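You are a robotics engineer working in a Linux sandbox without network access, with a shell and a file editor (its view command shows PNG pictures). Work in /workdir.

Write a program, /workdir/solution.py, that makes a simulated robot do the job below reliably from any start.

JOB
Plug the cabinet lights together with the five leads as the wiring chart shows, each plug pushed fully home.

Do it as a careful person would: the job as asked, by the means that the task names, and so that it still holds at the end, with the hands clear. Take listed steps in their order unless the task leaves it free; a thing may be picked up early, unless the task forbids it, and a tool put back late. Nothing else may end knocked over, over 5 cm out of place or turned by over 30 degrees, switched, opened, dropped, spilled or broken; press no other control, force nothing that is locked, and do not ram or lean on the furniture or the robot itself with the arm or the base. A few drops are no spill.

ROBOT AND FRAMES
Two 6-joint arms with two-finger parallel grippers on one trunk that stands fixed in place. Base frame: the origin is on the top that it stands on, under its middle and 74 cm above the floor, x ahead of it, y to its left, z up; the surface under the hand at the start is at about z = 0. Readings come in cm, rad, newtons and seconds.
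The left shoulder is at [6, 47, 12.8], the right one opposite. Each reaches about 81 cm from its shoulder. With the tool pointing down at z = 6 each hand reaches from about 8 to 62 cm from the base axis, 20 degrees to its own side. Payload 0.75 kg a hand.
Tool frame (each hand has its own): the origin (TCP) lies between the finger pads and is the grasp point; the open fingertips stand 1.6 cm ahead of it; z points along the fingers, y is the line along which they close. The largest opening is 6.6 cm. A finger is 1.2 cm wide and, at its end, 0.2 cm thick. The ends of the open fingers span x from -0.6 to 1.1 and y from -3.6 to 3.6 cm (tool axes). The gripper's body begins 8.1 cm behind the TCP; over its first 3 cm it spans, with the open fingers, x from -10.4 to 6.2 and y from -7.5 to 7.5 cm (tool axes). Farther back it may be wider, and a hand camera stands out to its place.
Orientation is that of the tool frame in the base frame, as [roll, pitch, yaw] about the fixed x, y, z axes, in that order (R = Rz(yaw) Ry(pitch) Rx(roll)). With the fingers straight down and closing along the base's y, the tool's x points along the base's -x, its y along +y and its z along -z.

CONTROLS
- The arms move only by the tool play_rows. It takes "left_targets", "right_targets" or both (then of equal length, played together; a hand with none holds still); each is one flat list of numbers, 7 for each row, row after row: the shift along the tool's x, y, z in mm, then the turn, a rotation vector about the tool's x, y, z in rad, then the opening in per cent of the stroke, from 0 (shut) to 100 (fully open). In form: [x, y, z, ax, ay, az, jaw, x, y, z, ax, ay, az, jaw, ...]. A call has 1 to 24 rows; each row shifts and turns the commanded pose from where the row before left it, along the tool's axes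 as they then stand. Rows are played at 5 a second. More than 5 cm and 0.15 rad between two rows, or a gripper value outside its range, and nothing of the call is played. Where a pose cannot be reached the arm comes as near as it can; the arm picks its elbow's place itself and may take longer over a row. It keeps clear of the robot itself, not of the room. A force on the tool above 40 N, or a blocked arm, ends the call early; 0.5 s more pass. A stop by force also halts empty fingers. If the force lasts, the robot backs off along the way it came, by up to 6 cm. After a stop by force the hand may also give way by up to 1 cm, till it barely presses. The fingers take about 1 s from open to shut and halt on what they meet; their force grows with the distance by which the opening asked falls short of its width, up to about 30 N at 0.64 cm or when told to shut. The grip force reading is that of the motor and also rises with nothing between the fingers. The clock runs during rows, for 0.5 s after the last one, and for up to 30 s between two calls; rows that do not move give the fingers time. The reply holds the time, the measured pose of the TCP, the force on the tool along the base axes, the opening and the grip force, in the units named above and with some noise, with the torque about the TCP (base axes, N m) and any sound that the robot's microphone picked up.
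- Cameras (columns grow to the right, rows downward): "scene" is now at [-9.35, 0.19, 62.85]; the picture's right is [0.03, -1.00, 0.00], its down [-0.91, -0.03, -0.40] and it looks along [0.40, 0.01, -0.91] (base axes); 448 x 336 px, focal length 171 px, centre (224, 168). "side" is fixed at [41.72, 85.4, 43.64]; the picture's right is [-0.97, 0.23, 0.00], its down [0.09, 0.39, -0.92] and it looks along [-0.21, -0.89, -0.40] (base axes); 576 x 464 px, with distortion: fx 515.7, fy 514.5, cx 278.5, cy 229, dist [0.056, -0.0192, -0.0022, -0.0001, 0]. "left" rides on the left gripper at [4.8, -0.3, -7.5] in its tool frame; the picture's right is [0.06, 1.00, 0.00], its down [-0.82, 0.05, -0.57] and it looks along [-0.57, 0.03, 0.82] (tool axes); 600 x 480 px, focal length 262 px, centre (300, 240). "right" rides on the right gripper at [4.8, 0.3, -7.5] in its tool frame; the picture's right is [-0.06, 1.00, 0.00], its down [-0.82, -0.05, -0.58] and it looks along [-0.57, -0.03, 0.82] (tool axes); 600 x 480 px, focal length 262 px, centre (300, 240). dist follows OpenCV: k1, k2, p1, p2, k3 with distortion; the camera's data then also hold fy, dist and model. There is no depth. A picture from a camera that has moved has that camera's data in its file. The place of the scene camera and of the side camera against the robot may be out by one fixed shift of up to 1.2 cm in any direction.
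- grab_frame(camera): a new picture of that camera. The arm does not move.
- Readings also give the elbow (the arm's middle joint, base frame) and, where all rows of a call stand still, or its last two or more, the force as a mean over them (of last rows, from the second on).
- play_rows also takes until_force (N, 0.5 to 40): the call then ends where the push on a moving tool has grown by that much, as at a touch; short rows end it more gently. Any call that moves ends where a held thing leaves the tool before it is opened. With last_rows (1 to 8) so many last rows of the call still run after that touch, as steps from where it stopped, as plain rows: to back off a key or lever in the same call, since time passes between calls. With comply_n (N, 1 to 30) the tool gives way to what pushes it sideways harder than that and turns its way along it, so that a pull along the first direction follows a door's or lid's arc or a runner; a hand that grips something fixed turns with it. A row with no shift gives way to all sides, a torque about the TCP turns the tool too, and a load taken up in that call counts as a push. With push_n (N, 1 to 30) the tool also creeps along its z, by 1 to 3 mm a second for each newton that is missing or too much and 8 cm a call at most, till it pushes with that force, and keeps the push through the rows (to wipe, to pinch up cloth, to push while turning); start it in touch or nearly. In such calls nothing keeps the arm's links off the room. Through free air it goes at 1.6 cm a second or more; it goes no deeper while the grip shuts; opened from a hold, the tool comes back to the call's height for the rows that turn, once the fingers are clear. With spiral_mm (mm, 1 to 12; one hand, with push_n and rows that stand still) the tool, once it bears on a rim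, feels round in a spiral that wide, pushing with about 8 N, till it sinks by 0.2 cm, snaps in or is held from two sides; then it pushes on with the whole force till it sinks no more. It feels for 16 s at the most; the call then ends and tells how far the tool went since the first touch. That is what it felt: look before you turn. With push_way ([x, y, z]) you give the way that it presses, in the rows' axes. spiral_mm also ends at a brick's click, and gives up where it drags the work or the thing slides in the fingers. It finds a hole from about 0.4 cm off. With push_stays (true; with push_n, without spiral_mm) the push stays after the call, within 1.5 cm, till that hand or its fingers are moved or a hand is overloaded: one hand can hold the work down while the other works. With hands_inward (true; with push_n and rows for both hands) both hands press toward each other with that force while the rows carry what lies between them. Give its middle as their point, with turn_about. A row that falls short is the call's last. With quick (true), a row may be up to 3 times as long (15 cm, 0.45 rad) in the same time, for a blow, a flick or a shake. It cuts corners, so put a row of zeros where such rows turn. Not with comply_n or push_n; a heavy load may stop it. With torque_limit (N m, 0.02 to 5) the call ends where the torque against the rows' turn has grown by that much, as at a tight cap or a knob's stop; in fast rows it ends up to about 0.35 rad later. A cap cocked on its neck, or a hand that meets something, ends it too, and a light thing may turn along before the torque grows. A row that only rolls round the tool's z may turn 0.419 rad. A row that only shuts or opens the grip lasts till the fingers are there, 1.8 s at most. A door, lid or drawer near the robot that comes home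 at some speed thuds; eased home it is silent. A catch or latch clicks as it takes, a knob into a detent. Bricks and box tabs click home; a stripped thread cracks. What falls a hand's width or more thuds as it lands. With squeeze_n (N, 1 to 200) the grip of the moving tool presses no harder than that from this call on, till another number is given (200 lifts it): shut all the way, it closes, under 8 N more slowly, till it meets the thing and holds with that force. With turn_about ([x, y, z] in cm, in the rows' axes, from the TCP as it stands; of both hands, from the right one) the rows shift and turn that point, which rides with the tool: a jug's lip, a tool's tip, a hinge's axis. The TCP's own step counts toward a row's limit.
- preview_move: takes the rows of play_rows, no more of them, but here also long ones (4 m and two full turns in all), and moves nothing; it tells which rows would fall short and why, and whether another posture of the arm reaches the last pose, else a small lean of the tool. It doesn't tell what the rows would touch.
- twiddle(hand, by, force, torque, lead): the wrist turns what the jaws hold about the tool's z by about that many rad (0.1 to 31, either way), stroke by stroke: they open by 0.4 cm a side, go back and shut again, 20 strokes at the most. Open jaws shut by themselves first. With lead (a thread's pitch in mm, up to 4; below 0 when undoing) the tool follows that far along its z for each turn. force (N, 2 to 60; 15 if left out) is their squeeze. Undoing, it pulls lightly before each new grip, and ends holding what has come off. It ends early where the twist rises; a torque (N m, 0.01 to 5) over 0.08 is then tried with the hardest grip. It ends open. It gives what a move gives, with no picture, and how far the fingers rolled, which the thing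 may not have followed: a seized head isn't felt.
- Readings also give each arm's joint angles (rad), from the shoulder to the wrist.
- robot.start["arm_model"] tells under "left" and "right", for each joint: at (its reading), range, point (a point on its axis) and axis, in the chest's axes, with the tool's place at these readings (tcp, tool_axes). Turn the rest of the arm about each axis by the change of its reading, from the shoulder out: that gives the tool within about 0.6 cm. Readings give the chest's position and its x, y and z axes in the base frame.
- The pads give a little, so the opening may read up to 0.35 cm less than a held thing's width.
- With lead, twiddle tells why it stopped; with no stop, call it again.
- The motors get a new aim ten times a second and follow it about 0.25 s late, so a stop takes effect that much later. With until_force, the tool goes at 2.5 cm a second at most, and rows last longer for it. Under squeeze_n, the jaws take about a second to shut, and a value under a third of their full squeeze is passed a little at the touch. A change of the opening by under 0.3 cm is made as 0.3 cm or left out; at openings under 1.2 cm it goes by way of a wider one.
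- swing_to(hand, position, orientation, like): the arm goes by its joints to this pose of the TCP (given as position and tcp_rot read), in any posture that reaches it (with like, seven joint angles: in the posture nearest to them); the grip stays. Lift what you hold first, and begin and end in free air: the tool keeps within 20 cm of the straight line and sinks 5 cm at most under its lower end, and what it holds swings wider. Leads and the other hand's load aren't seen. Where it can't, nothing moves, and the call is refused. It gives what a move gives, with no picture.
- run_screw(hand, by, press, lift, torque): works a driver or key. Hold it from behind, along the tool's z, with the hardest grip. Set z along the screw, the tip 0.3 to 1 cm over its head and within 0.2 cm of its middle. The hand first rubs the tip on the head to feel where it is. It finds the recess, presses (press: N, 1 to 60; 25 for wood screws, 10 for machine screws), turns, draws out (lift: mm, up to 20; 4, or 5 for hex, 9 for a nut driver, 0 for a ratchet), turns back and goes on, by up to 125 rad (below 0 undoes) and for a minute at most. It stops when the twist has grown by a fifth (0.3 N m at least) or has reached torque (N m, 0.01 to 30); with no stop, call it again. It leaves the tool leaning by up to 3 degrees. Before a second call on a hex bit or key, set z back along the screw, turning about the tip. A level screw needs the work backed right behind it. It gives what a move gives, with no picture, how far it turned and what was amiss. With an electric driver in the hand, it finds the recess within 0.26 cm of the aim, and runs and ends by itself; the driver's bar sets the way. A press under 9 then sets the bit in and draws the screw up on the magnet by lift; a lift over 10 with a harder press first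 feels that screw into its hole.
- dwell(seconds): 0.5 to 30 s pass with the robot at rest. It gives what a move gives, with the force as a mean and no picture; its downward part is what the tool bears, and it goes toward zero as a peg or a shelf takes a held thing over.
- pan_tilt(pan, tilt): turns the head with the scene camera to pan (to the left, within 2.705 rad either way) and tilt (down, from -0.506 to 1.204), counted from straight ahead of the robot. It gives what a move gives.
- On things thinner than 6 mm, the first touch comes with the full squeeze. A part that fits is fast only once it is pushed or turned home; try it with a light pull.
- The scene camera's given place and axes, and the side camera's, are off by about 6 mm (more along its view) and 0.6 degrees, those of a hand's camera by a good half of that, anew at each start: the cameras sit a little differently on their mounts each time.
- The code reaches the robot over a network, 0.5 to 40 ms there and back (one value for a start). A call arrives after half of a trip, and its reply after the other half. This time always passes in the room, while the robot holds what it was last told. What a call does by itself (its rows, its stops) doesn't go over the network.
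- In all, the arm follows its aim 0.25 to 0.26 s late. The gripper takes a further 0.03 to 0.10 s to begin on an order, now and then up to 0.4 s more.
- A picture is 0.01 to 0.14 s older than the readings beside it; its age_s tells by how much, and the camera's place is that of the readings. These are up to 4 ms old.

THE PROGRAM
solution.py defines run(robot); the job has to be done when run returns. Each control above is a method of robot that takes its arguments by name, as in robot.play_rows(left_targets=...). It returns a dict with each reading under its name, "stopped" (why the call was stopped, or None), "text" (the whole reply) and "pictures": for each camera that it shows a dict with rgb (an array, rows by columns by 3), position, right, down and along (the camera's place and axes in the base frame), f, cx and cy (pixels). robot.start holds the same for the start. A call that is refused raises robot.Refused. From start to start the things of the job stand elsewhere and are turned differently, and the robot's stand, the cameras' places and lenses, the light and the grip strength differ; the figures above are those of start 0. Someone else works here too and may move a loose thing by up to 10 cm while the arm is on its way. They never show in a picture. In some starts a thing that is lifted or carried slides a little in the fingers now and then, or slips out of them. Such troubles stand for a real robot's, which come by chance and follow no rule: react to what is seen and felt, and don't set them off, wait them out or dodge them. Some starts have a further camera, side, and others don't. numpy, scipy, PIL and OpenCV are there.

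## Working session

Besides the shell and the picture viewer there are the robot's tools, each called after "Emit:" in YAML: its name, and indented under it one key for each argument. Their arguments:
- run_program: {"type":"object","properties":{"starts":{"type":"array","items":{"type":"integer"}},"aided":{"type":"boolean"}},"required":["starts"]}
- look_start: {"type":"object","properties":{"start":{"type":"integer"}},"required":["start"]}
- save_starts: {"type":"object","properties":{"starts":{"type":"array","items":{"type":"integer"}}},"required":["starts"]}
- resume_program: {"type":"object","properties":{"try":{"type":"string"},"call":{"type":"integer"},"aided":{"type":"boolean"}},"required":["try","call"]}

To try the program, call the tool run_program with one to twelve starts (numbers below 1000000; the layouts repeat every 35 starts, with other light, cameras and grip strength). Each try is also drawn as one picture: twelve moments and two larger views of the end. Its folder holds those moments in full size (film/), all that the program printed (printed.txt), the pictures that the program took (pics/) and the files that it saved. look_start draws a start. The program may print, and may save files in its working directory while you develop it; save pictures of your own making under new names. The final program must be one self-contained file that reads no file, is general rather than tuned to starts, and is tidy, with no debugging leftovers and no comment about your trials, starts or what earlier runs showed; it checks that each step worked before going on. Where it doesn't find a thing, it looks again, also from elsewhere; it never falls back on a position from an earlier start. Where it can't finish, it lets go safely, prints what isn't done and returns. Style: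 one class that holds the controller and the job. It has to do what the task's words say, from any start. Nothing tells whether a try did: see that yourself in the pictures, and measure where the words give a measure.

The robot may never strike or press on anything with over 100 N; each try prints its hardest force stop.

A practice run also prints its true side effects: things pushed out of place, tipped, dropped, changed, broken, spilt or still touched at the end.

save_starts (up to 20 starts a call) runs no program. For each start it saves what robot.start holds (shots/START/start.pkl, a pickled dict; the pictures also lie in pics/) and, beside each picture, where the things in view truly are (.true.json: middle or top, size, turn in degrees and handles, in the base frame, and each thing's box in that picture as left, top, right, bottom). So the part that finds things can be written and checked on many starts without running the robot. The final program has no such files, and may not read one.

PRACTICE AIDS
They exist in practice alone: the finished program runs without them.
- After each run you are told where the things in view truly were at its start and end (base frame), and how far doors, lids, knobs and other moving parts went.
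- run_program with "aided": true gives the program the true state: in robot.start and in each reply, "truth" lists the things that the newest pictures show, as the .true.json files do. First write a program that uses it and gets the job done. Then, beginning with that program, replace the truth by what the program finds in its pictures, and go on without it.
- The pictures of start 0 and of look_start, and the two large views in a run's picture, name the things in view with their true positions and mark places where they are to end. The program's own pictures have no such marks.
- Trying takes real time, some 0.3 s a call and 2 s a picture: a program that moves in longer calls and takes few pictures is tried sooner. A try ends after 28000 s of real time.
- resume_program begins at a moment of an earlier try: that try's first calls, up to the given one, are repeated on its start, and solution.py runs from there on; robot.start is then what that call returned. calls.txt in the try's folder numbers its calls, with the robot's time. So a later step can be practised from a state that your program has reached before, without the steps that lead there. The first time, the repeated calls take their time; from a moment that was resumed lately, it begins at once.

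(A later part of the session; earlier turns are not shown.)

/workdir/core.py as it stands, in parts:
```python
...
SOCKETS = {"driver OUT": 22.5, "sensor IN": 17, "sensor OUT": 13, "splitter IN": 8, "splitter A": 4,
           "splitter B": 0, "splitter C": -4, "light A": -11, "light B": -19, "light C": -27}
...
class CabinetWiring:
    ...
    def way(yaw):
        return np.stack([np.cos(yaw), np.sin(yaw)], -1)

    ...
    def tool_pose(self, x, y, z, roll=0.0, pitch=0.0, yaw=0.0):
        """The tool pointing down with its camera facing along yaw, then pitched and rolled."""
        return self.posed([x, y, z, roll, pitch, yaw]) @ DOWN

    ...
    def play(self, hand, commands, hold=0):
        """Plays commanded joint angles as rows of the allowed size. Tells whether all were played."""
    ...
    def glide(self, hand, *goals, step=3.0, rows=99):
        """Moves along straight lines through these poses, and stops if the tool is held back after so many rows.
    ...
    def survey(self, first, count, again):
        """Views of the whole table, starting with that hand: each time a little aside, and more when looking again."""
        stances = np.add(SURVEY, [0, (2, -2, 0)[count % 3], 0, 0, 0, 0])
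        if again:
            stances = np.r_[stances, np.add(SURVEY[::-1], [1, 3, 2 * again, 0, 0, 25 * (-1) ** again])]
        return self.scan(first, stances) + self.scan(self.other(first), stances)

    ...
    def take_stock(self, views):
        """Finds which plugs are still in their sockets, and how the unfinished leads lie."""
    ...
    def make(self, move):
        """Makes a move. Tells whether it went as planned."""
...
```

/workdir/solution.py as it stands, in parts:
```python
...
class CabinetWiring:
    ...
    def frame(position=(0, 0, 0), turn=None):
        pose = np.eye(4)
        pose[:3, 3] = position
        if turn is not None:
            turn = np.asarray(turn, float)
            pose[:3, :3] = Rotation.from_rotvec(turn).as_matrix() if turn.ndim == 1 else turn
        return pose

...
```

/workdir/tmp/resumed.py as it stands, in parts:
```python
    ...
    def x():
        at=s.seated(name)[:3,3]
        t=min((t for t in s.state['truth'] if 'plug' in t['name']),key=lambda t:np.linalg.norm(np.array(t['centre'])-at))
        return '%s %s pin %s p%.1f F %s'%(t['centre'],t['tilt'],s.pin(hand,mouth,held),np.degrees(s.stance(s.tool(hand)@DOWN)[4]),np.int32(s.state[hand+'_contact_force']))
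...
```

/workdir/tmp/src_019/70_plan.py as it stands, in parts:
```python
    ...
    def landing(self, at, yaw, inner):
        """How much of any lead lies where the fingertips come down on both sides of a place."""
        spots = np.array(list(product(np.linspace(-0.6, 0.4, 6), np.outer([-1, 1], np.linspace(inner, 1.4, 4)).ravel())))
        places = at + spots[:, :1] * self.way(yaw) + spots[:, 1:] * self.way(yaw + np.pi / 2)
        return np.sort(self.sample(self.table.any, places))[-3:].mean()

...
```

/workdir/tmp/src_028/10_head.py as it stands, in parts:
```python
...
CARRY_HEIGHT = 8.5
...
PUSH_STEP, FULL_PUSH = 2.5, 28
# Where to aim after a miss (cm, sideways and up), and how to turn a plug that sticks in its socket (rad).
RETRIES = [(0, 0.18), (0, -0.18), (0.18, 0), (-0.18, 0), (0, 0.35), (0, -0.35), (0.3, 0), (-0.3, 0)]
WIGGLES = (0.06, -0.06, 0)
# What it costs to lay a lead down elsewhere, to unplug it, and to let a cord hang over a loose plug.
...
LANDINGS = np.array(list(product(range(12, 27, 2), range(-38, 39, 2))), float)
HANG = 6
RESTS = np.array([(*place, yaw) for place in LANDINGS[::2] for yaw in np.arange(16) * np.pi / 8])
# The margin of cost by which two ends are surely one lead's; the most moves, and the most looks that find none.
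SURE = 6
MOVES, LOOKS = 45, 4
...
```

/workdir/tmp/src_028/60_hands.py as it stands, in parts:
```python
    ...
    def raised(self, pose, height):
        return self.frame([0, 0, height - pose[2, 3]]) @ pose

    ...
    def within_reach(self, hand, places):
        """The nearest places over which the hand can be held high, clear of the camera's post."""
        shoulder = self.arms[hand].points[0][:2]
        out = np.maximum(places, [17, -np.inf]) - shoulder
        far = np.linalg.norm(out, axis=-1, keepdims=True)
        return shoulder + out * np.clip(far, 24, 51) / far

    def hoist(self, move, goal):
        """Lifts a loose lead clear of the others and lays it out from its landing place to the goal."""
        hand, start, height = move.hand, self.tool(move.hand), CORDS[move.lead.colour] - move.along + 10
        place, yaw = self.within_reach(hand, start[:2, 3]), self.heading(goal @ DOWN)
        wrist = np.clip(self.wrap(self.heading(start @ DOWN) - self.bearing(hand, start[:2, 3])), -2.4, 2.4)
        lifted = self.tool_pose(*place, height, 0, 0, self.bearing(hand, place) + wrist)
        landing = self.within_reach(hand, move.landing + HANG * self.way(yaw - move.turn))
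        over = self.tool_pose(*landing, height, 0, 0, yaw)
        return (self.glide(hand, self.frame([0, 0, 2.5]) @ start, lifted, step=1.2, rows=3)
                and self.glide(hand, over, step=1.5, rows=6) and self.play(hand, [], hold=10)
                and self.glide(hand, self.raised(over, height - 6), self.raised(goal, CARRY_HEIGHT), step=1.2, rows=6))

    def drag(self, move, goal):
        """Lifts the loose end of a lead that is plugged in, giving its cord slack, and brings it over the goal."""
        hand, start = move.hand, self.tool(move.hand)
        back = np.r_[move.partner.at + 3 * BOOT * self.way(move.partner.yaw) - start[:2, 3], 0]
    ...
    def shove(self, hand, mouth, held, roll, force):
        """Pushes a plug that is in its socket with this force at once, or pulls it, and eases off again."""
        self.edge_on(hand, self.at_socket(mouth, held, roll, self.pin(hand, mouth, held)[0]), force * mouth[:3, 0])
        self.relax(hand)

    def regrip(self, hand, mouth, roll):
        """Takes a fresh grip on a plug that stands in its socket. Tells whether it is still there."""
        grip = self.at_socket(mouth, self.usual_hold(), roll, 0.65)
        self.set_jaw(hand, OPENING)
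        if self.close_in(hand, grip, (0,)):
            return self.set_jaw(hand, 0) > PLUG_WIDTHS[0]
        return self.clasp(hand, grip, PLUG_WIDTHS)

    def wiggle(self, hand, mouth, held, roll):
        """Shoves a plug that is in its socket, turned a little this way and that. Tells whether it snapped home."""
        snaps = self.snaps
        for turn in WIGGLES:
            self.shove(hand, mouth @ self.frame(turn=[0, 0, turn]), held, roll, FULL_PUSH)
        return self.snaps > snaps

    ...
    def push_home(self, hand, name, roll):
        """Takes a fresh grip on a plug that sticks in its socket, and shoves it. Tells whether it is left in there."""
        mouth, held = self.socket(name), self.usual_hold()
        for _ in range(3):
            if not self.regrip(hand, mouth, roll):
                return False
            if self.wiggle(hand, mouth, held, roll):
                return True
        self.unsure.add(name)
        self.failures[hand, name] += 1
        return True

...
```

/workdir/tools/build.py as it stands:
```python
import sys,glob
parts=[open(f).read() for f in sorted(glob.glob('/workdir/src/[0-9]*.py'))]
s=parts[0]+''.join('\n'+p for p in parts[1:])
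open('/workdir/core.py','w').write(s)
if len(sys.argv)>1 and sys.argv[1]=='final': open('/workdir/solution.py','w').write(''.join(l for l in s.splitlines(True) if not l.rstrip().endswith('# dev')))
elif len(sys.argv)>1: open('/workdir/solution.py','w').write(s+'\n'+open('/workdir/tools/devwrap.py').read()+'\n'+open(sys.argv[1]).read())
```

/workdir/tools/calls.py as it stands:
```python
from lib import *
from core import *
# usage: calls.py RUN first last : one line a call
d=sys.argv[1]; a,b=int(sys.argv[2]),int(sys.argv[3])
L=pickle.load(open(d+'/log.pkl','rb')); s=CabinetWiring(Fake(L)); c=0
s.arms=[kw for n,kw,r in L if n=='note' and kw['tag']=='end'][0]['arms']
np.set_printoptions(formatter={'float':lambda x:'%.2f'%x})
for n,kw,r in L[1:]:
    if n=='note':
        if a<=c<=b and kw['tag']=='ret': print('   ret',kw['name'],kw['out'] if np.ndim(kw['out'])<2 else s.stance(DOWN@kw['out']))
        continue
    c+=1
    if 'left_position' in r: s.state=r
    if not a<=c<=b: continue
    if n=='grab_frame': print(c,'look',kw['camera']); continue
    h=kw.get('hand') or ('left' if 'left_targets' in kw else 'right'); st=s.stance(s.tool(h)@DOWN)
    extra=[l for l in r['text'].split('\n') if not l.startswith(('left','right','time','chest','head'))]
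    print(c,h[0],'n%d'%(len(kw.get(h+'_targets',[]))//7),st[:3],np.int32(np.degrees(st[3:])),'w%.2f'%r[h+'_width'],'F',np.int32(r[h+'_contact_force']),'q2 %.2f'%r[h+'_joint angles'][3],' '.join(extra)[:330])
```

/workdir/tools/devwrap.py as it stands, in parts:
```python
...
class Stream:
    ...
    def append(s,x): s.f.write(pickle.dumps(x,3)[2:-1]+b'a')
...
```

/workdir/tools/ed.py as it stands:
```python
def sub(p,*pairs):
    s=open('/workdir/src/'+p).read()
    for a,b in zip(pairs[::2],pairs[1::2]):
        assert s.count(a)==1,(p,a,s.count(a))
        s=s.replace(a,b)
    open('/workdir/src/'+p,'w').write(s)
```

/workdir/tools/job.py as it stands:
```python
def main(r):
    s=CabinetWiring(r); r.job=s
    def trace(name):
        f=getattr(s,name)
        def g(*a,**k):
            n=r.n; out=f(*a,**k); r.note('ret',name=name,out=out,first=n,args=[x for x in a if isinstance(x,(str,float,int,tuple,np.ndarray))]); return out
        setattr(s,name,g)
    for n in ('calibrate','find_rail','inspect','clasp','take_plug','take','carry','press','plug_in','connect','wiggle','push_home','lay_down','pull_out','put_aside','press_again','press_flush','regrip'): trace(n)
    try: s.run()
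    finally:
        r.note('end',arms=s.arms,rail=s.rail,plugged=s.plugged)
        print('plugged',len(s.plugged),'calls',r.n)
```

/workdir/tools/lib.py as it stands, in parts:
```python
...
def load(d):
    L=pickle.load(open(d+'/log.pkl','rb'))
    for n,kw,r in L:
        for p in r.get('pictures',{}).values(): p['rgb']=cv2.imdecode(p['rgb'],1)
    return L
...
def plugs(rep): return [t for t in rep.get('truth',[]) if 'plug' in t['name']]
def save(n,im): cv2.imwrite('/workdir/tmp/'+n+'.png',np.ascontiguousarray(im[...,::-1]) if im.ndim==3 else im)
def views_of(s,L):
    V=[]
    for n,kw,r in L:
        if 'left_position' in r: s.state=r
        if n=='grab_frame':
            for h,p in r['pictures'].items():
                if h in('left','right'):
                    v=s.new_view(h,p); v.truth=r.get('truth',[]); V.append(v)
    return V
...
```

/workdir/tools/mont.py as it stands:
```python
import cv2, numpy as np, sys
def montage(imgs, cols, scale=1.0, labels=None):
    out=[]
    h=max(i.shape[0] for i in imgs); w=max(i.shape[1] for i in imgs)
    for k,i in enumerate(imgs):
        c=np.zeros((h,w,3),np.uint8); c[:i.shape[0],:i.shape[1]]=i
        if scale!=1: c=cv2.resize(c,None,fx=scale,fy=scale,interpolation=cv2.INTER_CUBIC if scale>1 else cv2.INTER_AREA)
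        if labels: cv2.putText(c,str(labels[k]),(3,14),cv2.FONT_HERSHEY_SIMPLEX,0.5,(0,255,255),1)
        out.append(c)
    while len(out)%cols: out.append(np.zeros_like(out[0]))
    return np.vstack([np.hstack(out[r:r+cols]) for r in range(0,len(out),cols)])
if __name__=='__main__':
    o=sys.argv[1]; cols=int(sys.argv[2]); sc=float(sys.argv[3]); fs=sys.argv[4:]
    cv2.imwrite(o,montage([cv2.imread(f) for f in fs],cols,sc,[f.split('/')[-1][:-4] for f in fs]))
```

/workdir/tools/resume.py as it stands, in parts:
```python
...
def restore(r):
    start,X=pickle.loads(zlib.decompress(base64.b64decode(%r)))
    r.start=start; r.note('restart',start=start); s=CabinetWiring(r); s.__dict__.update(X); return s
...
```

Emit:
resume_program:
  try: "028_start118"
  call: 292
  aided: true

```text
start 118: the program ran to its end; ended at 378 s after 21 calls; force stops 0; side effects: ul red lead q is still touched; picture: runs/030_start118/film.png
truly, at the start (base frame, cm): red lead middle [18.6, 25.1, 0.3]; red plug middle [15.9, 37.9, 0.6], turned -67.0 degrees; red plug middle [21.3, 12.3, 0.6], turned -76.0 degrees; yellow lead middle [13.1, -12.6, 0.3]; yellow plug middle [7.9, -0.6, 0.6], turned -56.0 degrees; yellow plug middle [18.4, -24.6, 0.6], turned -62.0 degrees; white lead middle [13.2, -10.5, 0.3]; white plug middle [13.1, 9.4, 0.6], turned -101.0 degrees; white plug middle [12.7, -30.4, 0.6], turned -81.0 degrees; white lead middle [28.6, 31.2, 0.2]; white plug middle [28.5, 51.2, 0.6], turned -87.0 degrees; white plug middle [28.6, 11.1, 0.6], turned -94.0 degrees; white lead middle [29.5, 1.5, 0.2]; white plug middle [30.0, 21.6, 0.6], turned -88.0 degrees; white plug middle [29.0, -18.5, 0.6], turned -94.0 degrees; wiring chart middle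 [56.8, 7.3, 13.3], turned -87.0 degrees
truly, at the end (base frame, cm): red lead middle [21.7, 24.5, 1.3]; red plug middle [10.9, 17.5, 0.6], turned -62.0 degrees; red plug middle [33.6, 28.0, 3.5], turned -10.0 degrees; yellow lead middle [13.1, -12.6, 0.3]; yellow plug middle [7.9, -0.6, 0.6], turned -55.0 degrees; yellow plug middle [18.5, -24.6, 0.6], turned -64.0 degrees; white lead middle [13.2, -10.5, 0.3]; white plug middle [13.1, 9.4, 0.6], turned -101.0 degrees; white plug middle [12.7, -30.4, 0.6], turned -82.0 degrees; white lead middle [28.6, 31.2, 0.2]; white plug middle [28.5, 51.2, 0.6], turned -85.0 degrees; white plug middle [28.6, 11.1, 0.6], turned -86.0 degrees; white lead middle [24.8, -10.3, 1.5]; white plug middle [33.7, 1.5, 3.4], turned 158.0 degrees; white plug middle [33.7, -21.5, 3.4], turned -90.0 degrees; wiring chart middle [56.8, 7.3, 13.3], turned -87.0 degrees
-0.06 28 0 [33.6, 28.0, 3.5] 87 pin [ 1.19 -0.03  0.01] p-3.2 F [-13  -5 -10] | [33.6, 28.0, 3.5] 87 1
-0.12 28 0 [33.7, 28.0, 3.4] 90 pin [ 1.25 -0.02  0.02] p-5.4 F [-19  -5  -4] | [33.7, 28.0, 3.4] 89 0
0 28 0 [33.6, 28.0, 3.6] 85 pin [ 1.2  -0.02 -0.02] p-0.7 F [-27  -1 -16] | [33.6, 28.0, 3.6] 85 0
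0.08 28 0 [33.6, 28.0, 3.6] 84 pin [ 1.07 -0.08 -0.08] p3.5 F [-25  -2 -18] | [33.6, 28.0, 3.6] 84 0
-0.12 28 8 [33.7, 28.0, 3.4] 91 pin [ 1.16 -0.01  0.07] p-5.7 F [-22  -2   4] | [33.7, 28.0, 3.4] 91 0
0 0 8 [33.7, 28.0, 3.5] 88 pin [ 1.17  0.04 -0.05] p-0.5 F [0 0 6] | [33.7, 28.0, 3.5] 87 0
0 0 14 [33.7, 28.0, 3.5] 88 pin [ 1.17  0.04 -0.06] p-0.4 F [ 2 -2 13] | [33.7, 28.0, 3.5] 88 0
0 28 14 [33.7, 28.0, 3.5] 88 pin [ 1.18 -0.03 -0.05] p-0.4 F [-27  -2   3] | [33.7, 28.0, 3.5] 88 0
0 28 20 [33.6, 28.0, 3.5] 87 pin [ 1.18 -0.03 -0.09] p-0.1 F [-31   1  15] | [33.6, 28.0, 3.5] 87 0
0 28 0 [33.6, 28.0, 3.5] 87 pin [ 1.17 -0.05 -0.09] p0.1 F [-27  -1  -9] | [33.6, 28.0, 3.5] 87 0
cpu 1 rss 117
```

```bash
cd /workdir && cp tmp/final_028.py solution.py
cat > tmp/e.py <<'E'
from ed import *
sub('10_head.py','''# Where to aim after a miss (cm, sideways and up), and how to turn a plug that sticks in its socket (rad).
''','''# Where to aim after a miss (cm, sideways and up), and how to rock a plug in its socket (rad, pitch and yaw).
''','WIGGLES = (0.06, -0.06, 0)','WIGGLES = [(-0.06, 0), (0.06, 0), (0, 0.06), (0, -0.06), (0, 0)]')
sub('60_hands.py','''    def wiggle(self, hand, mouth, held, roll):
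        """Shoves a plug that is in its socket, turned a little this way and that. Tells whether it snapped home."""
        snaps = self.snaps
        for turn in WIGGLES:
            self.shove(hand, mouth @ self.frame(turn=[0, 0, turn]), held, roll, FULL_PUSH)
''','''    def wiggle(self, hand, mouth, held, roll, size=1.0):
        """Shoves a plug that is in its socket, rocked a little this way and that. Tells whether it snapped home."""
        snaps = self.snaps
        for turn in WIGGLES:
            self.shove(hand, mouth @ self.frame(turn=size * np.r_[0, turn]), held, roll, FULL_PUSH)
''','''        for _ in range(3):
            if not self.regrip(hand, mouth, roll):
                return False
            if self.wiggle(hand, mouth, held, roll):
''','''        for size in (1, 1.5, 2):
            if not self.regrip(hand, mouth, roll):
                return False
            if self.wiggle(hand, mouth, held, roll, size):
''')
E
./py tmp/e.py; python3 tools/build.py; ./py tools/calls.py runs/028_start110 304 334 | cut -c1-120 | grep -v "look"; ./py - <<'E'
from lib import *
L=pickle.load(open('runs/028_start110/log.pkl','rb')); c=0
for n,kw,r in L[1:]:
    if n=='note': continue
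    c+=1
    if n=='grab_frame' and c in range(300,460):
        P=[(t['centre'],t['tilt']) for t in plugs(r) if 'white' in t['name'] and (t['centre'][2]>.9 and abs(t['centre'][2]-3.45)>.15 or abs(t['centre'][1]+4.5)<1)]
        print(c,P,end='; ') if P else 0
E
```

```text
304 r n5 [23.18 -22.57 4.57] [   0    0 -102] w2.22 F [0 0 2] q2 2.22 stops so far: 4
305 r n1 [23.29 -22.62 3.48] [   0    0 -102] w2.22 F [0 0 2] q2 2.23 stops so far: 4
306 r n1 [23.33 -22.57 2.86] [   0    0 -102] w2.22 F [0 0 2] q2 2.24 stops so far: 4
307 r n1 [23.19 -22.73 2.16] [   0    0 -102] w2.22 F [1 0 2] q2 2.25 stops so far: 4
308 r n1 [23.21 -22.72 1.87] [   0    0 -102] w2.22 F [0 0 1] q2 2.26 stops so far: 4
309 r n2 [23.25 -22.67 1.83] [   0    0 -102] w1.09 F [1 1 5] q2 2.26 stops so far: 4
   ret clasp True
   ret take_plug [-0.11 0.00 -1.20 0.00 -0.00 0.00]
   ret take [-0.11 0.00 -1.20 0.00 -0.00 0.00]
311 r n3 [23.22 -22.65 4.43] [   0    0 -102] w1.09 F [ 0  0 -3] q2 2.23 stops so far: 4
312 r n3 [23.25 -22.63 7.88] [   0    0 -101] w1.09 F [ 0  0 -3] q2 2.17 stops so far: 4
313 r n3 [23.04 -22.79 11.37] [  0   0 -99] w1.09 F [-1  1 -3] q2 2.11 stops so far: 4
314 r n3 [23.20 -22.59 14.92] [  0   0 -97] w1.09 F [ 0  0 -3] q2 2.02 stops so far: 4
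315 r n3 [23.27 -22.67 18.34] [  0   0 -96] w1.09 F [ 0  0 -3] q2 1.93 stops so far: 4
316 r n3 [23.26 -22.51 21.76] [  0   0 -94] w1.09 F [ 0  0 -3] q2 1.82 stops so far: 4
317 r n3 [23.23 -22.58 25.24] [  0   0 -92] w1.09 F [-2 -4 -3] q2 1.70 stops so far: 4
318 r n3 [23.16 -22.75 28.77] [  0   0 -90] w1.09 F [-4 -3 -3] q2 1.57 stops so far: 4
319 r n3 [23.35 -22.47 32.18] [  0   0 -89] w1.09 F [-1 -4 -3] q2 1.42 stops so far: 4
320 r n3 [23.22 -22.64 35.98] [  2   3 -87] w1.09 F [ 0  0 -3] q2 1.30 stops so far: 4
321 r n3 [23.26 -22.71 39.16] [  7   9 -85] w1.09 F [ 1  2 -3] q2 1.24 stops so far: 4
322 r n3 [23.33 -22.59 42.30] [ 12  14 -83] w1.10 F [  0   0 -13] q2 1.16 stops so far: 4
323 r n4 [23.07 -22.75 46.87] [ 21  21 -78] w1.09 F [-1  0 -3] q2 1.05 stops so far: 4
324 r n6 [24.26 -25.37 47.01] [ 30   2 -44] w1.09 F [0 2 5] q2 1.07 stops so far: 4
325 r n6 [25.78 -27.83 46.59] [ 24 -18 -11] w1.09 F [1 2 3] q2 1.10 stops so far: 4
326 r n2 [26.10 -28.11 46.34] [ 21 -20  -4] w1.09 F [0 2 4] q2 1.11 stops so far: 4
327 r n10 [26.16 -28.14 46.32] [ 21 -20  -4] w1.09 F [0 1 5] q2 1.11 stops so far: 4
328 r n6 [26.09 -27.40 39.27] [ 9 -9 -1] w1.09 F [0 0 1] q2 1.27 stops so far: 4
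329 r n6 [25.82 -23.08 33.76] [0 0 1] w1.09 F [0 0 2] q2 1.29 stops so far: 4
330 r n6 [25.87 -18.92 27.90] [0 0 1] w1.09 F [1 0 1] q2 1.43 stops so far: 4
331 r n6 [25.70 -14.78 22.03] [0 0 2] w1.09 F [0 0 2] q2 1.51 stops so far: 4
332 r n6 [25.43 -10.59 16.29] [0 0 1] w1.09 F [-2 -5 -2] q2 1.51 stops so far: 4
333 r n6 [25.33 -6.39 10.39] [0 0 0] w1.09 F [-2 -6  0] q2 1.48 stops so far: 4
334 r n3 [25.31 -4.76 8.50] [0 0 0] w1.09 F [-1 -6  0] q2 1.43 stops so far: 4
   ret carry True
336 [([26.4, -26.1, 1.7], 44), ([26.0, -4.4, 3.2], 130)]; 347 [([26.3, -26.2, 1.7], 45), ([28.2, -4.5, 3.0], 129)]; 350 [([26.3, -26.3, 1.7], 45), ([26.2, -4.4, 3.2], 130)]; 361 [([26.3, -26.2, 1.7], 45), ([28.2, -4.4, 3.3], 130)]; 364 [([26.3, -26.3, 1.7], 45), ([26.3, -4.3, 3.1], 130)]; 375 [([26.3, -26.5, 1.7], 46), ([28.2, -4.5, 2.7], 129)]; 378 [([26.2, -26.5, 1.7], 45), ([26.1, -4.2, 2.9], 130)]; 389 [([26.2, -26.5, 1.7], 46), ([28.1, -4.3, 3.1], 130)]; 392 [([26.2, -26.5, 1.7], 46), ([26.3, -4.6, 3.0], 130)]; 403 [([26.2, -26.5, 1.7], 46), ([28.0, -4.6, 3.0], 129)]; 
```

```bash
cd /workdir && cat > tmp/ends.py <<'E'
# a survey picture (left and right hand) at given calls
from lib import *
ims=[]
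for a in sys.argv[1:]:
    d,c=a.split(':'); c=int(c); L=pickle.load(open('runs/'+d+'/log.pkl','rb')); k=0; best=None
    for n,kw,r in L[1:]:
        if n=='note': continue
        k+=1
        if k>c: break
        if n=='grab_frame' and kw['camera']=='right':
            p=r['pictures']['right']
            if np.linalg.norm((np.array(p['position'])-[14,-8,28.3])*[1,.4,2])<2.2: best=(k,p['rgb'])
    im=cv2.imdecode(best[1],1)[0:330,0:520][::-1,::-1]; im=np.uint8(255*(im/255)**.8).copy(); cv2.putText(im,'%s:%d'%(d,best[0]),(2,14),0,.5,(255,255,0)); ims.append(im)
ims+=[0*ims[0]]*(-len(ims)%3); save('a',np.vstack([np.hstack(ims[k:k+3]) for k in range(0,len(ims),3)]))
E
./py tmp/ends.py 028_start110:459 028_start110:725 028_start110:836 028_start110:1397 028_start117:700 028_start117:1159
```

```text
(no output)
```

View /workdir/tmp/a.png

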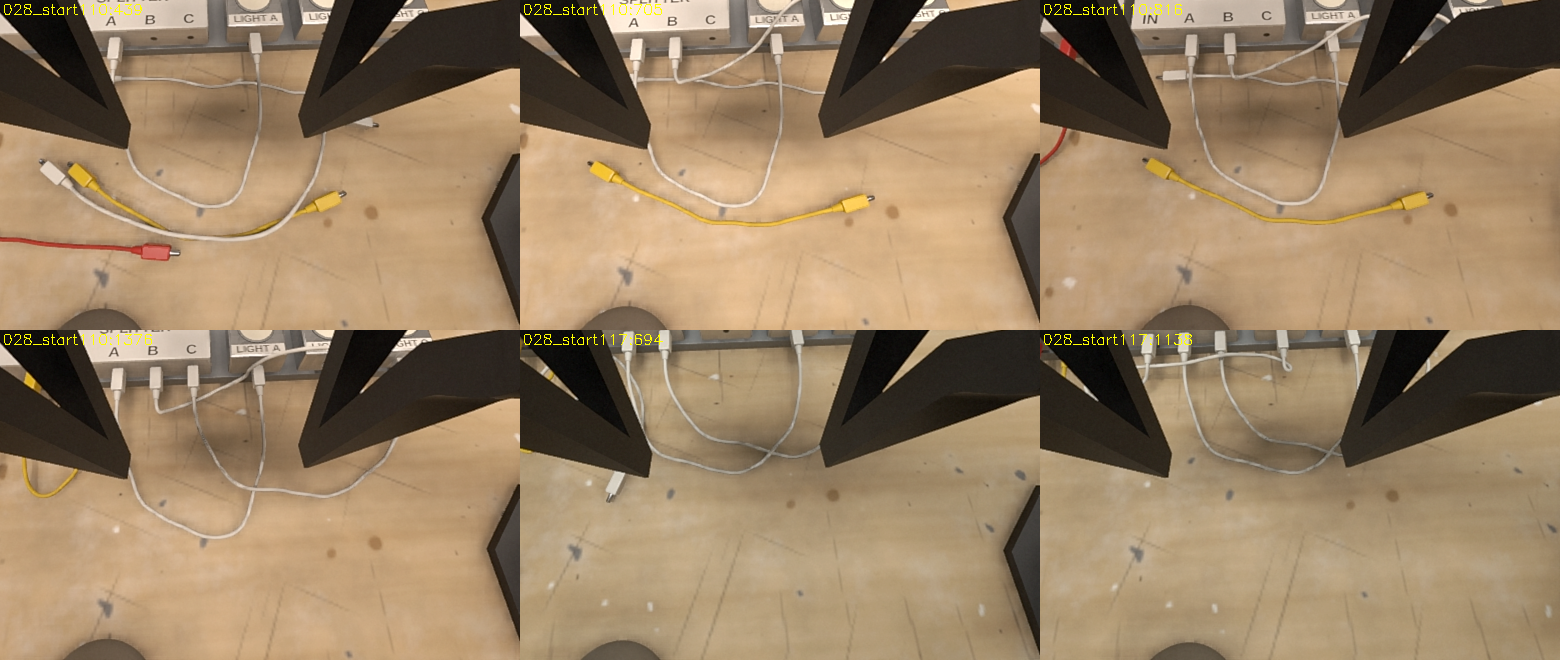

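```bash
cd /workdir && cat > tmp/bow.py <<'E'
from lib import *
from core import *
R=[]
for f in sorted(glob.glob('runs/02[238]_start*/log.pkl')):
    L=pickle.load(open(f,'rb')); P=[kw for n,kw,r in L if n=='note' and kw['tag']=='plan']
    for a,b in zip(P,P[1:]):
        m=a['move']
        if m is None or not m.socket or m.landing is None or m.socket not in b['plugged']: continue
        l=[l for l in b['leads'] if l.ends[0].socket==m.socket]
        if not l: continue
        l=l[0]; rail=a['rail']; x=l.course[:,0]-rail[0,3]; e=l.ends[1]
        R.append((f[5:-8],a['call'],m.lead.colour,rail[0,3],rail[0,3]-m.landing[0],m.landing[1]-rail[1,3]-SOCKETS[m.socket],rail[0,3]-e.at[0],np.degrees(e.yaw),-x[15:-5].max(),-x.min(),l.doubt,m.hand))
pickle.dump(R,open('tmp/bow.pkl','wb'))
W=[r for r in R if r[2]=='white']; A=np.array([r[3:11] for r in W])
print(len(W),'rail, planned dist, dy, plug dist, yaw, nearest, farthest, doubt')
for lo,hi in((0,10),(10,13),(13,16),(16,19),(19,30)):
    B=A[(A[:,1]>lo)&(A[:,1]<=hi)]; print(lo,hi,len(B),'plug dist-plan',np.percentile(B[:,3]-B[:,1],[10,50,90]),'nearest',np.percentile(B[:,5],[0,10,50]))
for r in W:
    if r[8]<5 or r[10]>5: print(r[0],r[1],r[11],np.round(r[3:11],0))
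print(sorted({(int(r[0].split('start')[1])%35,round(r[3])) for r in R}))
E
./py tmp/bow.py
```

```text
91 rail, planned dist, dy, plug dist, yaw, nearest, farthest, doubt
0 10 11 plug dist-plan [-2.7 -1.5  0.2] nearest [2.58 8.93 9.32]
10 13 16 plug dist-plan [-3.1  -1.1   0.35] nearest [0.99 8.57 9.29]
13 16 17 plug dist-plan [-2.1  -1.    0.86] nearest [8.69 8.78 9.32]
16 19 40 plug dist-plan [-1.24 -0.3   1.01] nearest [5.65 9.01 9.5 ]
19 30 7 plug dist-plan [-3.66 -0.6   2.4 ] nearest [0.33 5.41 8.9 ]
022_start20 563 left [ 35.  17. -18.  13. 215.   6.  14.  20.]
022_start21 1089 left [ 36.  20.  -7.  21. 250.  10.  22.  20.]
023_start37 232 right [ 35.   9. -27.   7. 240.   3.  10.  -1.]
028_start110 630 right [ 30.  12. -21.   7. 175.   1.   5.  23.]
028_start117 604 left [ 35.  21.  -0.  16. 155.   0.  14.   4.]
[(0, 34), (1, 35), (2, 35), (5, 30), (12, 35), (13, 35), (14, 36), (15, 34), (16, 35), (17, 35), (18, 35), (19, 35), (20, 35), (21, 36), (22, 35), (23, 35), (24, 35), (25, 35), (26, 35), (27, 35), (28, 35), (29, 35), (30, 35), (31, 35), (32, 35), (33, 35), (34, 30)]
```

```bash
cd /workdir && cat > tmp/e.py <<'E'
from ed import *
sub('60_hands.py','''        over = self.tool_pose(*landing, height, 0, 0, yaw)
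        return (self.glide(hand, self.frame([0, 0, 2.5]) @ start, lifted, step=1.2, rows=3)
                and self.glide(hand, over, step=1.5, rows=6) and self.play(hand, [], hold=10)
                and self.glide(hand, self.raised(over, height - 6), self.raised(goal, CARRY_HEIGHT), step=1.2, rows=6))
''','''        over = self.tool_pose(*landing, height, 0, 0, yaw)
        # On its way down to a socket the hand swings out, so that the cord falls away from the rail.
        out = self.within_reach(hand, (landing + goal[:2, 3]) / 2 - BOW * height * bool(move.socket) * self.way(yaw))
        descent = [self.raised(over, height - 6), self.tool_pose(*out, (height - 6 + CARRY_HEIGHT) / 2, 0, 0, yaw)]
        return (self.glide(hand, self.frame([0, 0, 2.5]) @ start, lifted, step=1.2, rows=3)
                and self.glide(hand, over, step=1.5, rows=6) and self.play(hand, [], hold=10)
                and self.glide(hand, *descent, self.raised(goal, CARRY_HEIGHT), step=1.2, rows=6))
''')
sub('10_head.py','''HANG = 6
''','''HANG = 6
# How far the hand swings out as it lays a lead, as a share of the height that it comes down from.
BOW = 0.12
''')
E
./py tmp/e.py; python3 tools/build.py; cat > tmp/one.py <<'E'
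def main(r):
    s=restore(r); m=s.move
    print(s.make(m),m.socket,m.landing); V=s.survey(m.hand,0,0); s.take_stock(V)
    for l in s.leads:
        if l.ends[0].socket==m.socket: print(l.ends[1].at,np.degrees(l.ends[1].yaw),l.doubt,np.int32(l.course[::8,:2]).tolist())
E
./py tools/resume.py 028_start110 630 tmp/one.py
```

```text
built 28196
```

Emit:
resume_program:
  try: "028_start110"
  call: 630
  aided: false

```text
start 110: the program ran to its end; ended at 842 s after 101 calls; force stops 0; side effects: none; picture: runs/031_start110/film.png
truly, at the start (base frame, cm): red lead middle [10.7, 8.1, 0.3]; red plug middle [12.2, 21.1, 0.6], turned -85.0 degrees; red plug middle [9.2, -4.9, 0.6], turned -94.0 degrees; yellow lead middle [21.6, -26.1, 0.3]; yellow plug middle [23.1, -13.1, 0.6], turned -95.0 degrees; yellow plug middle [20.4, -39.1, 0.6], turned -92.0 degrees; white lead middle [25.9, -16.5, 0.2]; white plug middle [26.2, 3.5, 0.6], turned -86.0 degrees; white plug middle [27.1, -36.6, 0.6], turned -92.0 degrees; white lead middle [24.6, 12.6, 0.2]; white plug middle [29.2, 32.2, 0.6], turned -102.0 degrees; white plug middle [19.9, -6.9, 0.6], turned -104.0 degrees; white lead middle [26.5, -2.5, 0.4]; white plug middle [26.2, 17.4, 1.0], turned 175.0 degrees; white plug middle [23.5, -22.2, 0.6], turned -103.0 degrees; wiring chart middle [52.6, -12.0, 13.3], turned -89.0 degrees
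truly, at the end (base frame, cm): red lead middle [21.5, 15.3, 2.1]; red plug middle [28.7, 12.5, 3.4], turned -91.0 degrees; red plug middle [28.7, 18.0, 3.4], turned -91.0 degrees; yellow lead middle [12.2, -9.2, 0.4]; yellow plug middle [16.5, 2.8, 0.7], turned -119.0 degrees; yellow plug middle [12.4, -21.9, 0.6], turned -109.0 degrees; white lead middle [25.4, -18.0, 0.2]; white plug middle [26.5, 1.9, 0.6], turned -91.0 degrees; white plug middle [27.2, -37.8, 0.6], turned -90.0 degrees; white lead middle [18.6, -8.2, 1.5]; white plug middle [28.6, -15.5, 3.5], turned -178.0 degrees; white plug middle [28.7, -0.5, 3.4], turned 88.0 degrees; white lead middle [29.5, -18.2, 4.3]; white plug middle [23.2, -28.2, 0.8], turned 1.0 degrees; white plug middle [28.7, -4.5, 3.5], turned 11.0 degrees; wiring chart middle [52.6, -12.0, 13.3], turned -89.0 degrees
True splitter B [ 18. -26.]
[ 22.8 -28.5] 180.0 26.03872337968508 [[25, -4], [25, -7], [26, -9], [25, -11], [25, -14], [24, -17], [23, -20], [24, -23], [24, -27], [24, -30], [25, -33]]
cpu 14 rss 322
```

```bash
cd /workdir && ls runs/031_start110/film; ./py tools/calls.py runs/028_start110 644 672 | cut -c1-100 | grep -v "look\|ret"; ./py - <<'E'
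from lib import *
L=pickle.load(open('runs/028_start110/log.pkl','rb')); c=0; p=None
for n,kw,r in L[1:]:
    if n=='note': continue
    c+=1
    if 644<=c<=675:
        P=[(t['name'][6:],t['centre']) for t in r.get('truth',[]) if 'white' in t['name']]
        if p: print(c,[x for x in P if min(np.linalg.norm(np.subtract(x[1],y[1])) for y in p)>.4])
        p=P
E
```

```text
00_0s.png
01_26s.png
02_47s.png
03_120s.png
04_150s.png
05_202s.png
06_252s.png
07_314s.png
08_402s.png
09_566s.png
10_699s.png
11_842s.png
645 r n3 [20.15 -26.75 4.23] [   0    0 -106] w1.09 F [ 0 -1 -3] q2 2.41 stops so far: 4
646 r n3 [20.07 -26.82 7.66] [   0    0 -104] w1.09 F [ 0  0 -3] q2 2.35 stops so far: 4
647 r n3 [20.08 -26.77 11.24] [   0    0 -102] w1.09 F [ 0  0 -3] q2 2.28 stops so far: 4
648 r n3 [20.11 -26.76 14.87] [   0    0 -100] w1.09 F [ 0  0 -3] q2 2.18 stops so far: 4
649 r n3 [20.11 -26.71 18.38] [  0   0 -98] w1.09 F [ 0  0 -2] q2 2.08 stops so far: 4
650 r n3 [20.07 -26.77 21.77] [  0   0 -96] w1.09 F [ 0  0 -3] q2 1.98 stops so far: 4
651 r n3 [20.02 -26.87 25.23] [  0   0 -94] w1.09 F [-1 -3 -3] q2 1.86 stops so far: 4
652 r n3 [20.02 -26.85 28.57] [  0   0 -92] w1.09 F [-2 -3 -3] q2 1.74 stops so far: 4
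653 r n3 [20.05 -26.83 32.11] [  0   0 -89] w1.09 F [-2 -2 -4] q2 1.58 stops so far: 4
654 r n3 [20.16 -26.75 35.90] [  2   3 -88] w1.09 F [ 0  0 -2] q2 1.45 stops so far: 4
655 r n3 [20.06 -26.88 39.48] [  8   9 -85] w1.09 F [ 0  0 -3] q2 1.37 stops so far: 4
656 r n3 [19.88 -26.96 42.80] [ 13  15 -82] w1.09 F [-1  0 -3] q2 1.29 stops so far: 4
657 r n4 [19.89 -27.00 46.28] [ 20  21 -78] w1.09 F [-1  2 -2] q2 1.21 stops so far: 4
658 r n6 [21.94 -26.31 46.28] [ 28   1 -41] w1.09 F [-2  0 -5] q2 1.15 stops so far: 4
659 r n7 [24.28 -26.00 46.30] [ 23 -18  -4] w1.09 F [-2 -1 -4] q2 1.11 stops so far: 4
660 r n10 [24.30 -26.00 46.33] [ 23 -18  -4] w1.09 F [-2 -1 -4] q2 1.10 stops so far: 4
661 r n6 [24.13 -25.42 39.48] [ 9 -7  0] w1.09 F [1 0 1] q2 1.25 stops so far: 4
662 r n6 [24.20 -21.59 33.47] [0 0 0] w1.09 F [0 0 2] q2 1.30 stops so far: 4
663 r n6 [24.50 -17.39 27.37] [0 0 1] w1.09 F [0 0 2] q2 1.43 stops so far: 4
664 r n6 [24.73 -13.33 21.59] [0 0 1] w1.09 F [1 0 3] q2 1.49 stops so far: 4
665 r n6 [25.15 -9.46 15.48] [0 0 0] w1.09 F [-2 -4 -1] q2 1.50 stops so far: 4
666 r n6 [25.34 -5.51 9.52] [0 0 0] w1.09 F [-2 -6 -1] q2 1.45 stops so far: 4
667 r n2 [25.41 -4.98 8.50] [0 0 0] w1.09 F [-3 -6  0] q2 1.44 stops so far: 4
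668 r n9 [26.40 -4.98 4.42] [0 0 0] w1.09 F [-2 -6  0] q2 1.48 stops so far: 4
670 r n1 [26.83 -4.90 4.46] [0 0 0] w1.09 F [-3 -5  0] q2 1.47 stops so far: 4
671 r n1 [27.32 -4.77 4.54] [0 0 0] w1.09 F [-3 -5  0] q2 1.45 stops so far: 4
672 r n1 [27.71 -4.93 4.52] [0 0 0] w1.09 F [-3 -6  0] q2 1.45 stops so far: 4
645 [('lead', [13.4, -11.9, 1.2]), ('plug', [20.4, -26.4, 3.2])]
646 [('lead', [13.6, -11.9, 2.1]), ('plug', [20.3, -26.5, 6.6])]
647 [('lead', [14.1, -11.9, 3.5]), ('plug', [20.3, -26.4, 10.2])]
648 [('lead', [14.7, -12.0, 5.5]), ('plug', [20.4, -26.4, 13.8])]
649 [('lead', [15.3, -12.4, 7.6]), ('plug', [15.4, 5.1, 0.7]), ('plug', [20.4, -26.3, 17.3])]
650 [('lead', [15.7, -12.9, 9.8]), ('plug', [14.7, 4.0, 0.7]), ('plug', [20.3, -26.4, 20.7])]
651 [('lead', [15.9, -14.0, 12.0]), ('plug', [14.2, 1.8, 0.9]), ('plug', [20.3, -26.5, 24.2])]
652 [('lead', [15.7, -15.2, 14.4]), ('plug', [13.3, -1.1, 1.1]), ('plug', [20.3, -26.4, 27.5])]
653 [('lead', [15.7, -16.4, 17.1]), ('plug', [12.3, -4.6, 1.5]), ('plug', [20.3, -26.4, 31.1])]
654 [('lead', [15.3, -20.1, 19.8]), ('plug', [10.8, -13.5, 1.8]), ('plug', [20.5, -26.2, 34.9])]
655 [('lead', [19.6, -25.9, 23.1]), ('plug', [21.4, -29.2, 3.5]), ('plug', [20.5, -26.2, 38.5])]
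656 [('lead', [18.5, -24.0, 26.5]), ('plug', [19.0, -25.4, 6.6]), ('plug', [20.5, -26.1, 41.9])]
657 [('lead', [18.2, -23.3, 30.3]), ('plug', [17.9, -23.6, 10.3]), ('plug', [20.6, -26.0, 45.5])]
658 [('lead', [18.9, -24.2, 29.1]), ('plug', [17.8, -23.8, 9.1]), ('plug', [22.6, -25.3, 45.5])]
659 [('lead', [21.8, -26.2, 28.0]), ('plug', [20.0, -25.8, 8.1]), ('plug', [25.0, -25.0, 45.4])]
660 [('lead', [22.6, -26.7, 28.1]), ('plug', [21.9, -27.1, 8.0])]
661 [('lead', [22.5, -27.8, 22.1]), ('plug', [22.1, -27.8, 2.2]), ('plug', [24.6, -24.7, 38.4])]
662 [('lead', [25.4, -27.3, 18.5]), ('plug', [23.5, -28.1, 1.4]), ('plug', [24.4, -21.1, 32.4])]
663 [('lead', [27.7, -24.0, 14.4]), ('plug', [24.0, -27.8, 0.9]), ('plug', [24.6, -16.9, 26.2])]
664 [('lead', [28.8, -21.7, 11.3]), ('plug', [24.8, -12.9, 20.4])]
665 [('lead', [29.2, -19.8, 8.4]), ('plug', [25.1, -9.0, 14.3])]
666 [('lead', [28.6, -18.0, 5.9]), ('plug', [25.3, -5.1, 8.3])]
667 [('lead', [28.4, -17.7, 5.4]), ('plug', [25.3, -4.6, 7.3])]
668 [('lead', [28.6, -17.8, 4.0]), ('plug', [26.3, -4.6, 3.2])]
669 []
670 [('plug', [26.8, -4.5, 3.3])]
671 [('plug', [27.3, -4.4, 3.3])]
672 [('plug', [27.7, -4.5, 3.3])]
673 []
674 []
675 []
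```

```bash
cd /workdir && cat > tmp/e.py <<'E'
from ed import *
sub('60_hands.py','''        # On its way down to a socket the hand swings out, so that the cord falls away from the rail.
        out = self.within_reach(hand, (landing + goal[:2, 3]) / 2 - BOW * height * bool(move.socket) * self.way(yaw))
        descent = [self.raised(over, height - 6), self.tool_pose(*out, (height - 6 + CARRY_HEIGHT) / 2, 0, 0, yaw)]
''','''        descent = [self.raised(over, height - 6)]
        if move.socket:
            # Slack buckles any way it likes, so the hand swings out and along before it comes down by much.
            out = self.within_reach(hand, 0.35 * landing + 0.65 * goal[:2, 3] - BOW * height * self.way(yaw))
            descent.append(self.tool_pose(*out, 0.65 * height, 0, 0, yaw))
''')
E
./py tmp/e.py; python3 tools/build.py; ./py tools/resume.py 028_start110 630 tmp/one.py
```

```text
built 28200
```

Emit:
resume_program:
  try: "028_start110"
  call: 630
  aided: true

```text
start 110: the program ran to its end; ended at 839 s after 98 calls; force stops 0; side effects: none; picture: runs/032_start110/film.png
truly, at the start (base frame, cm): red lead middle [10.7, 8.1, 0.3]; red plug middle [12.2, 21.1, 0.6], turned -85.0 degrees; red plug middle [9.2, -4.9, 0.6], turned -94.0 degrees; yellow lead middle [21.6, -26.1, 0.3]; yellow plug middle [23.1, -13.1, 0.6], turned -95.0 degrees; yellow plug middle [20.4, -39.1, 0.6], turned -92.0 degrees; white lead middle [25.9, -16.5, 0.2]; white plug middle [26.2, 3.5, 0.6], turned -86.0 degrees; white plug middle [27.1, -36.6, 0.6], turned -92.0 degrees; white lead middle [24.6, 12.6, 0.2]; white plug middle [29.2, 32.2, 0.6], turned -102.0 degrees; white plug middle [19.9, -6.9, 0.6], turned -104.0 degrees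; white lead middle [26.5, -2.5, 0.4]; white plug middle [26.2, 17.4, 1.0], turned 175.0 degrees; white plug middle [23.5, -22.2, 0.6], turned -103.0 degrees; wiring chart middle [52.6, -12.0, 13.3], turned -89.0 degrees
truly, at the end (base frame, cm): red lead middle [21.5, 15.3, 2.1]; red plug middle [28.7, 12.5, 3.4], turned -91.0 degrees; red plug middle [28.7, 18.0, 3.4], turned -91.0 degrees; yellow lead middle [12.2, -9.2, 0.4]; yellow plug middle [16.5, 2.8, 0.7], turned -119.0 degrees; yellow plug middle [12.4, -21.9, 0.6], turned -110.0 degrees; white lead middle [25.4, -18.0, 0.2]; white plug middle [26.5, 1.9, 0.6], turned -90.0 degrees; white plug middle [27.2, -37.8, 0.6], turned -81.0 degrees; white lead middle [18.6, -8.3, 1.4]; white plug middle [28.6, -15.5, 3.5], turned -176.0 degrees; white plug middle [28.7, -0.5, 3.4], turned 79.0 degrees; white lead middle [20.1, -18.3, 1.2]; white plug middle [24.9, -34.9, 0.6], turned 38.0 degrees; white plug middle [28.7, -4.5, 3.4], turned 58.0 degrees; wiring chart middle [52.6, -12.0, 13.3], turned -89.0 degrees
True splitter B [ 18. -26.]
[ 25.9 -36.3] 320.0 13.744394702407252 [[25, -4], [24, -7], [23, -9], [20, -11], [18, -13], [16, -16], [15, -19], [16, -22], [17, -25], [18, -28], [21, -30], [23, -33]]
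cpu 15 rss 322
```

```bash
cd /workdir; python3 tools/build.py tools/job.py && python3 -m py_compile solution.py
```

```text
(no output)
```

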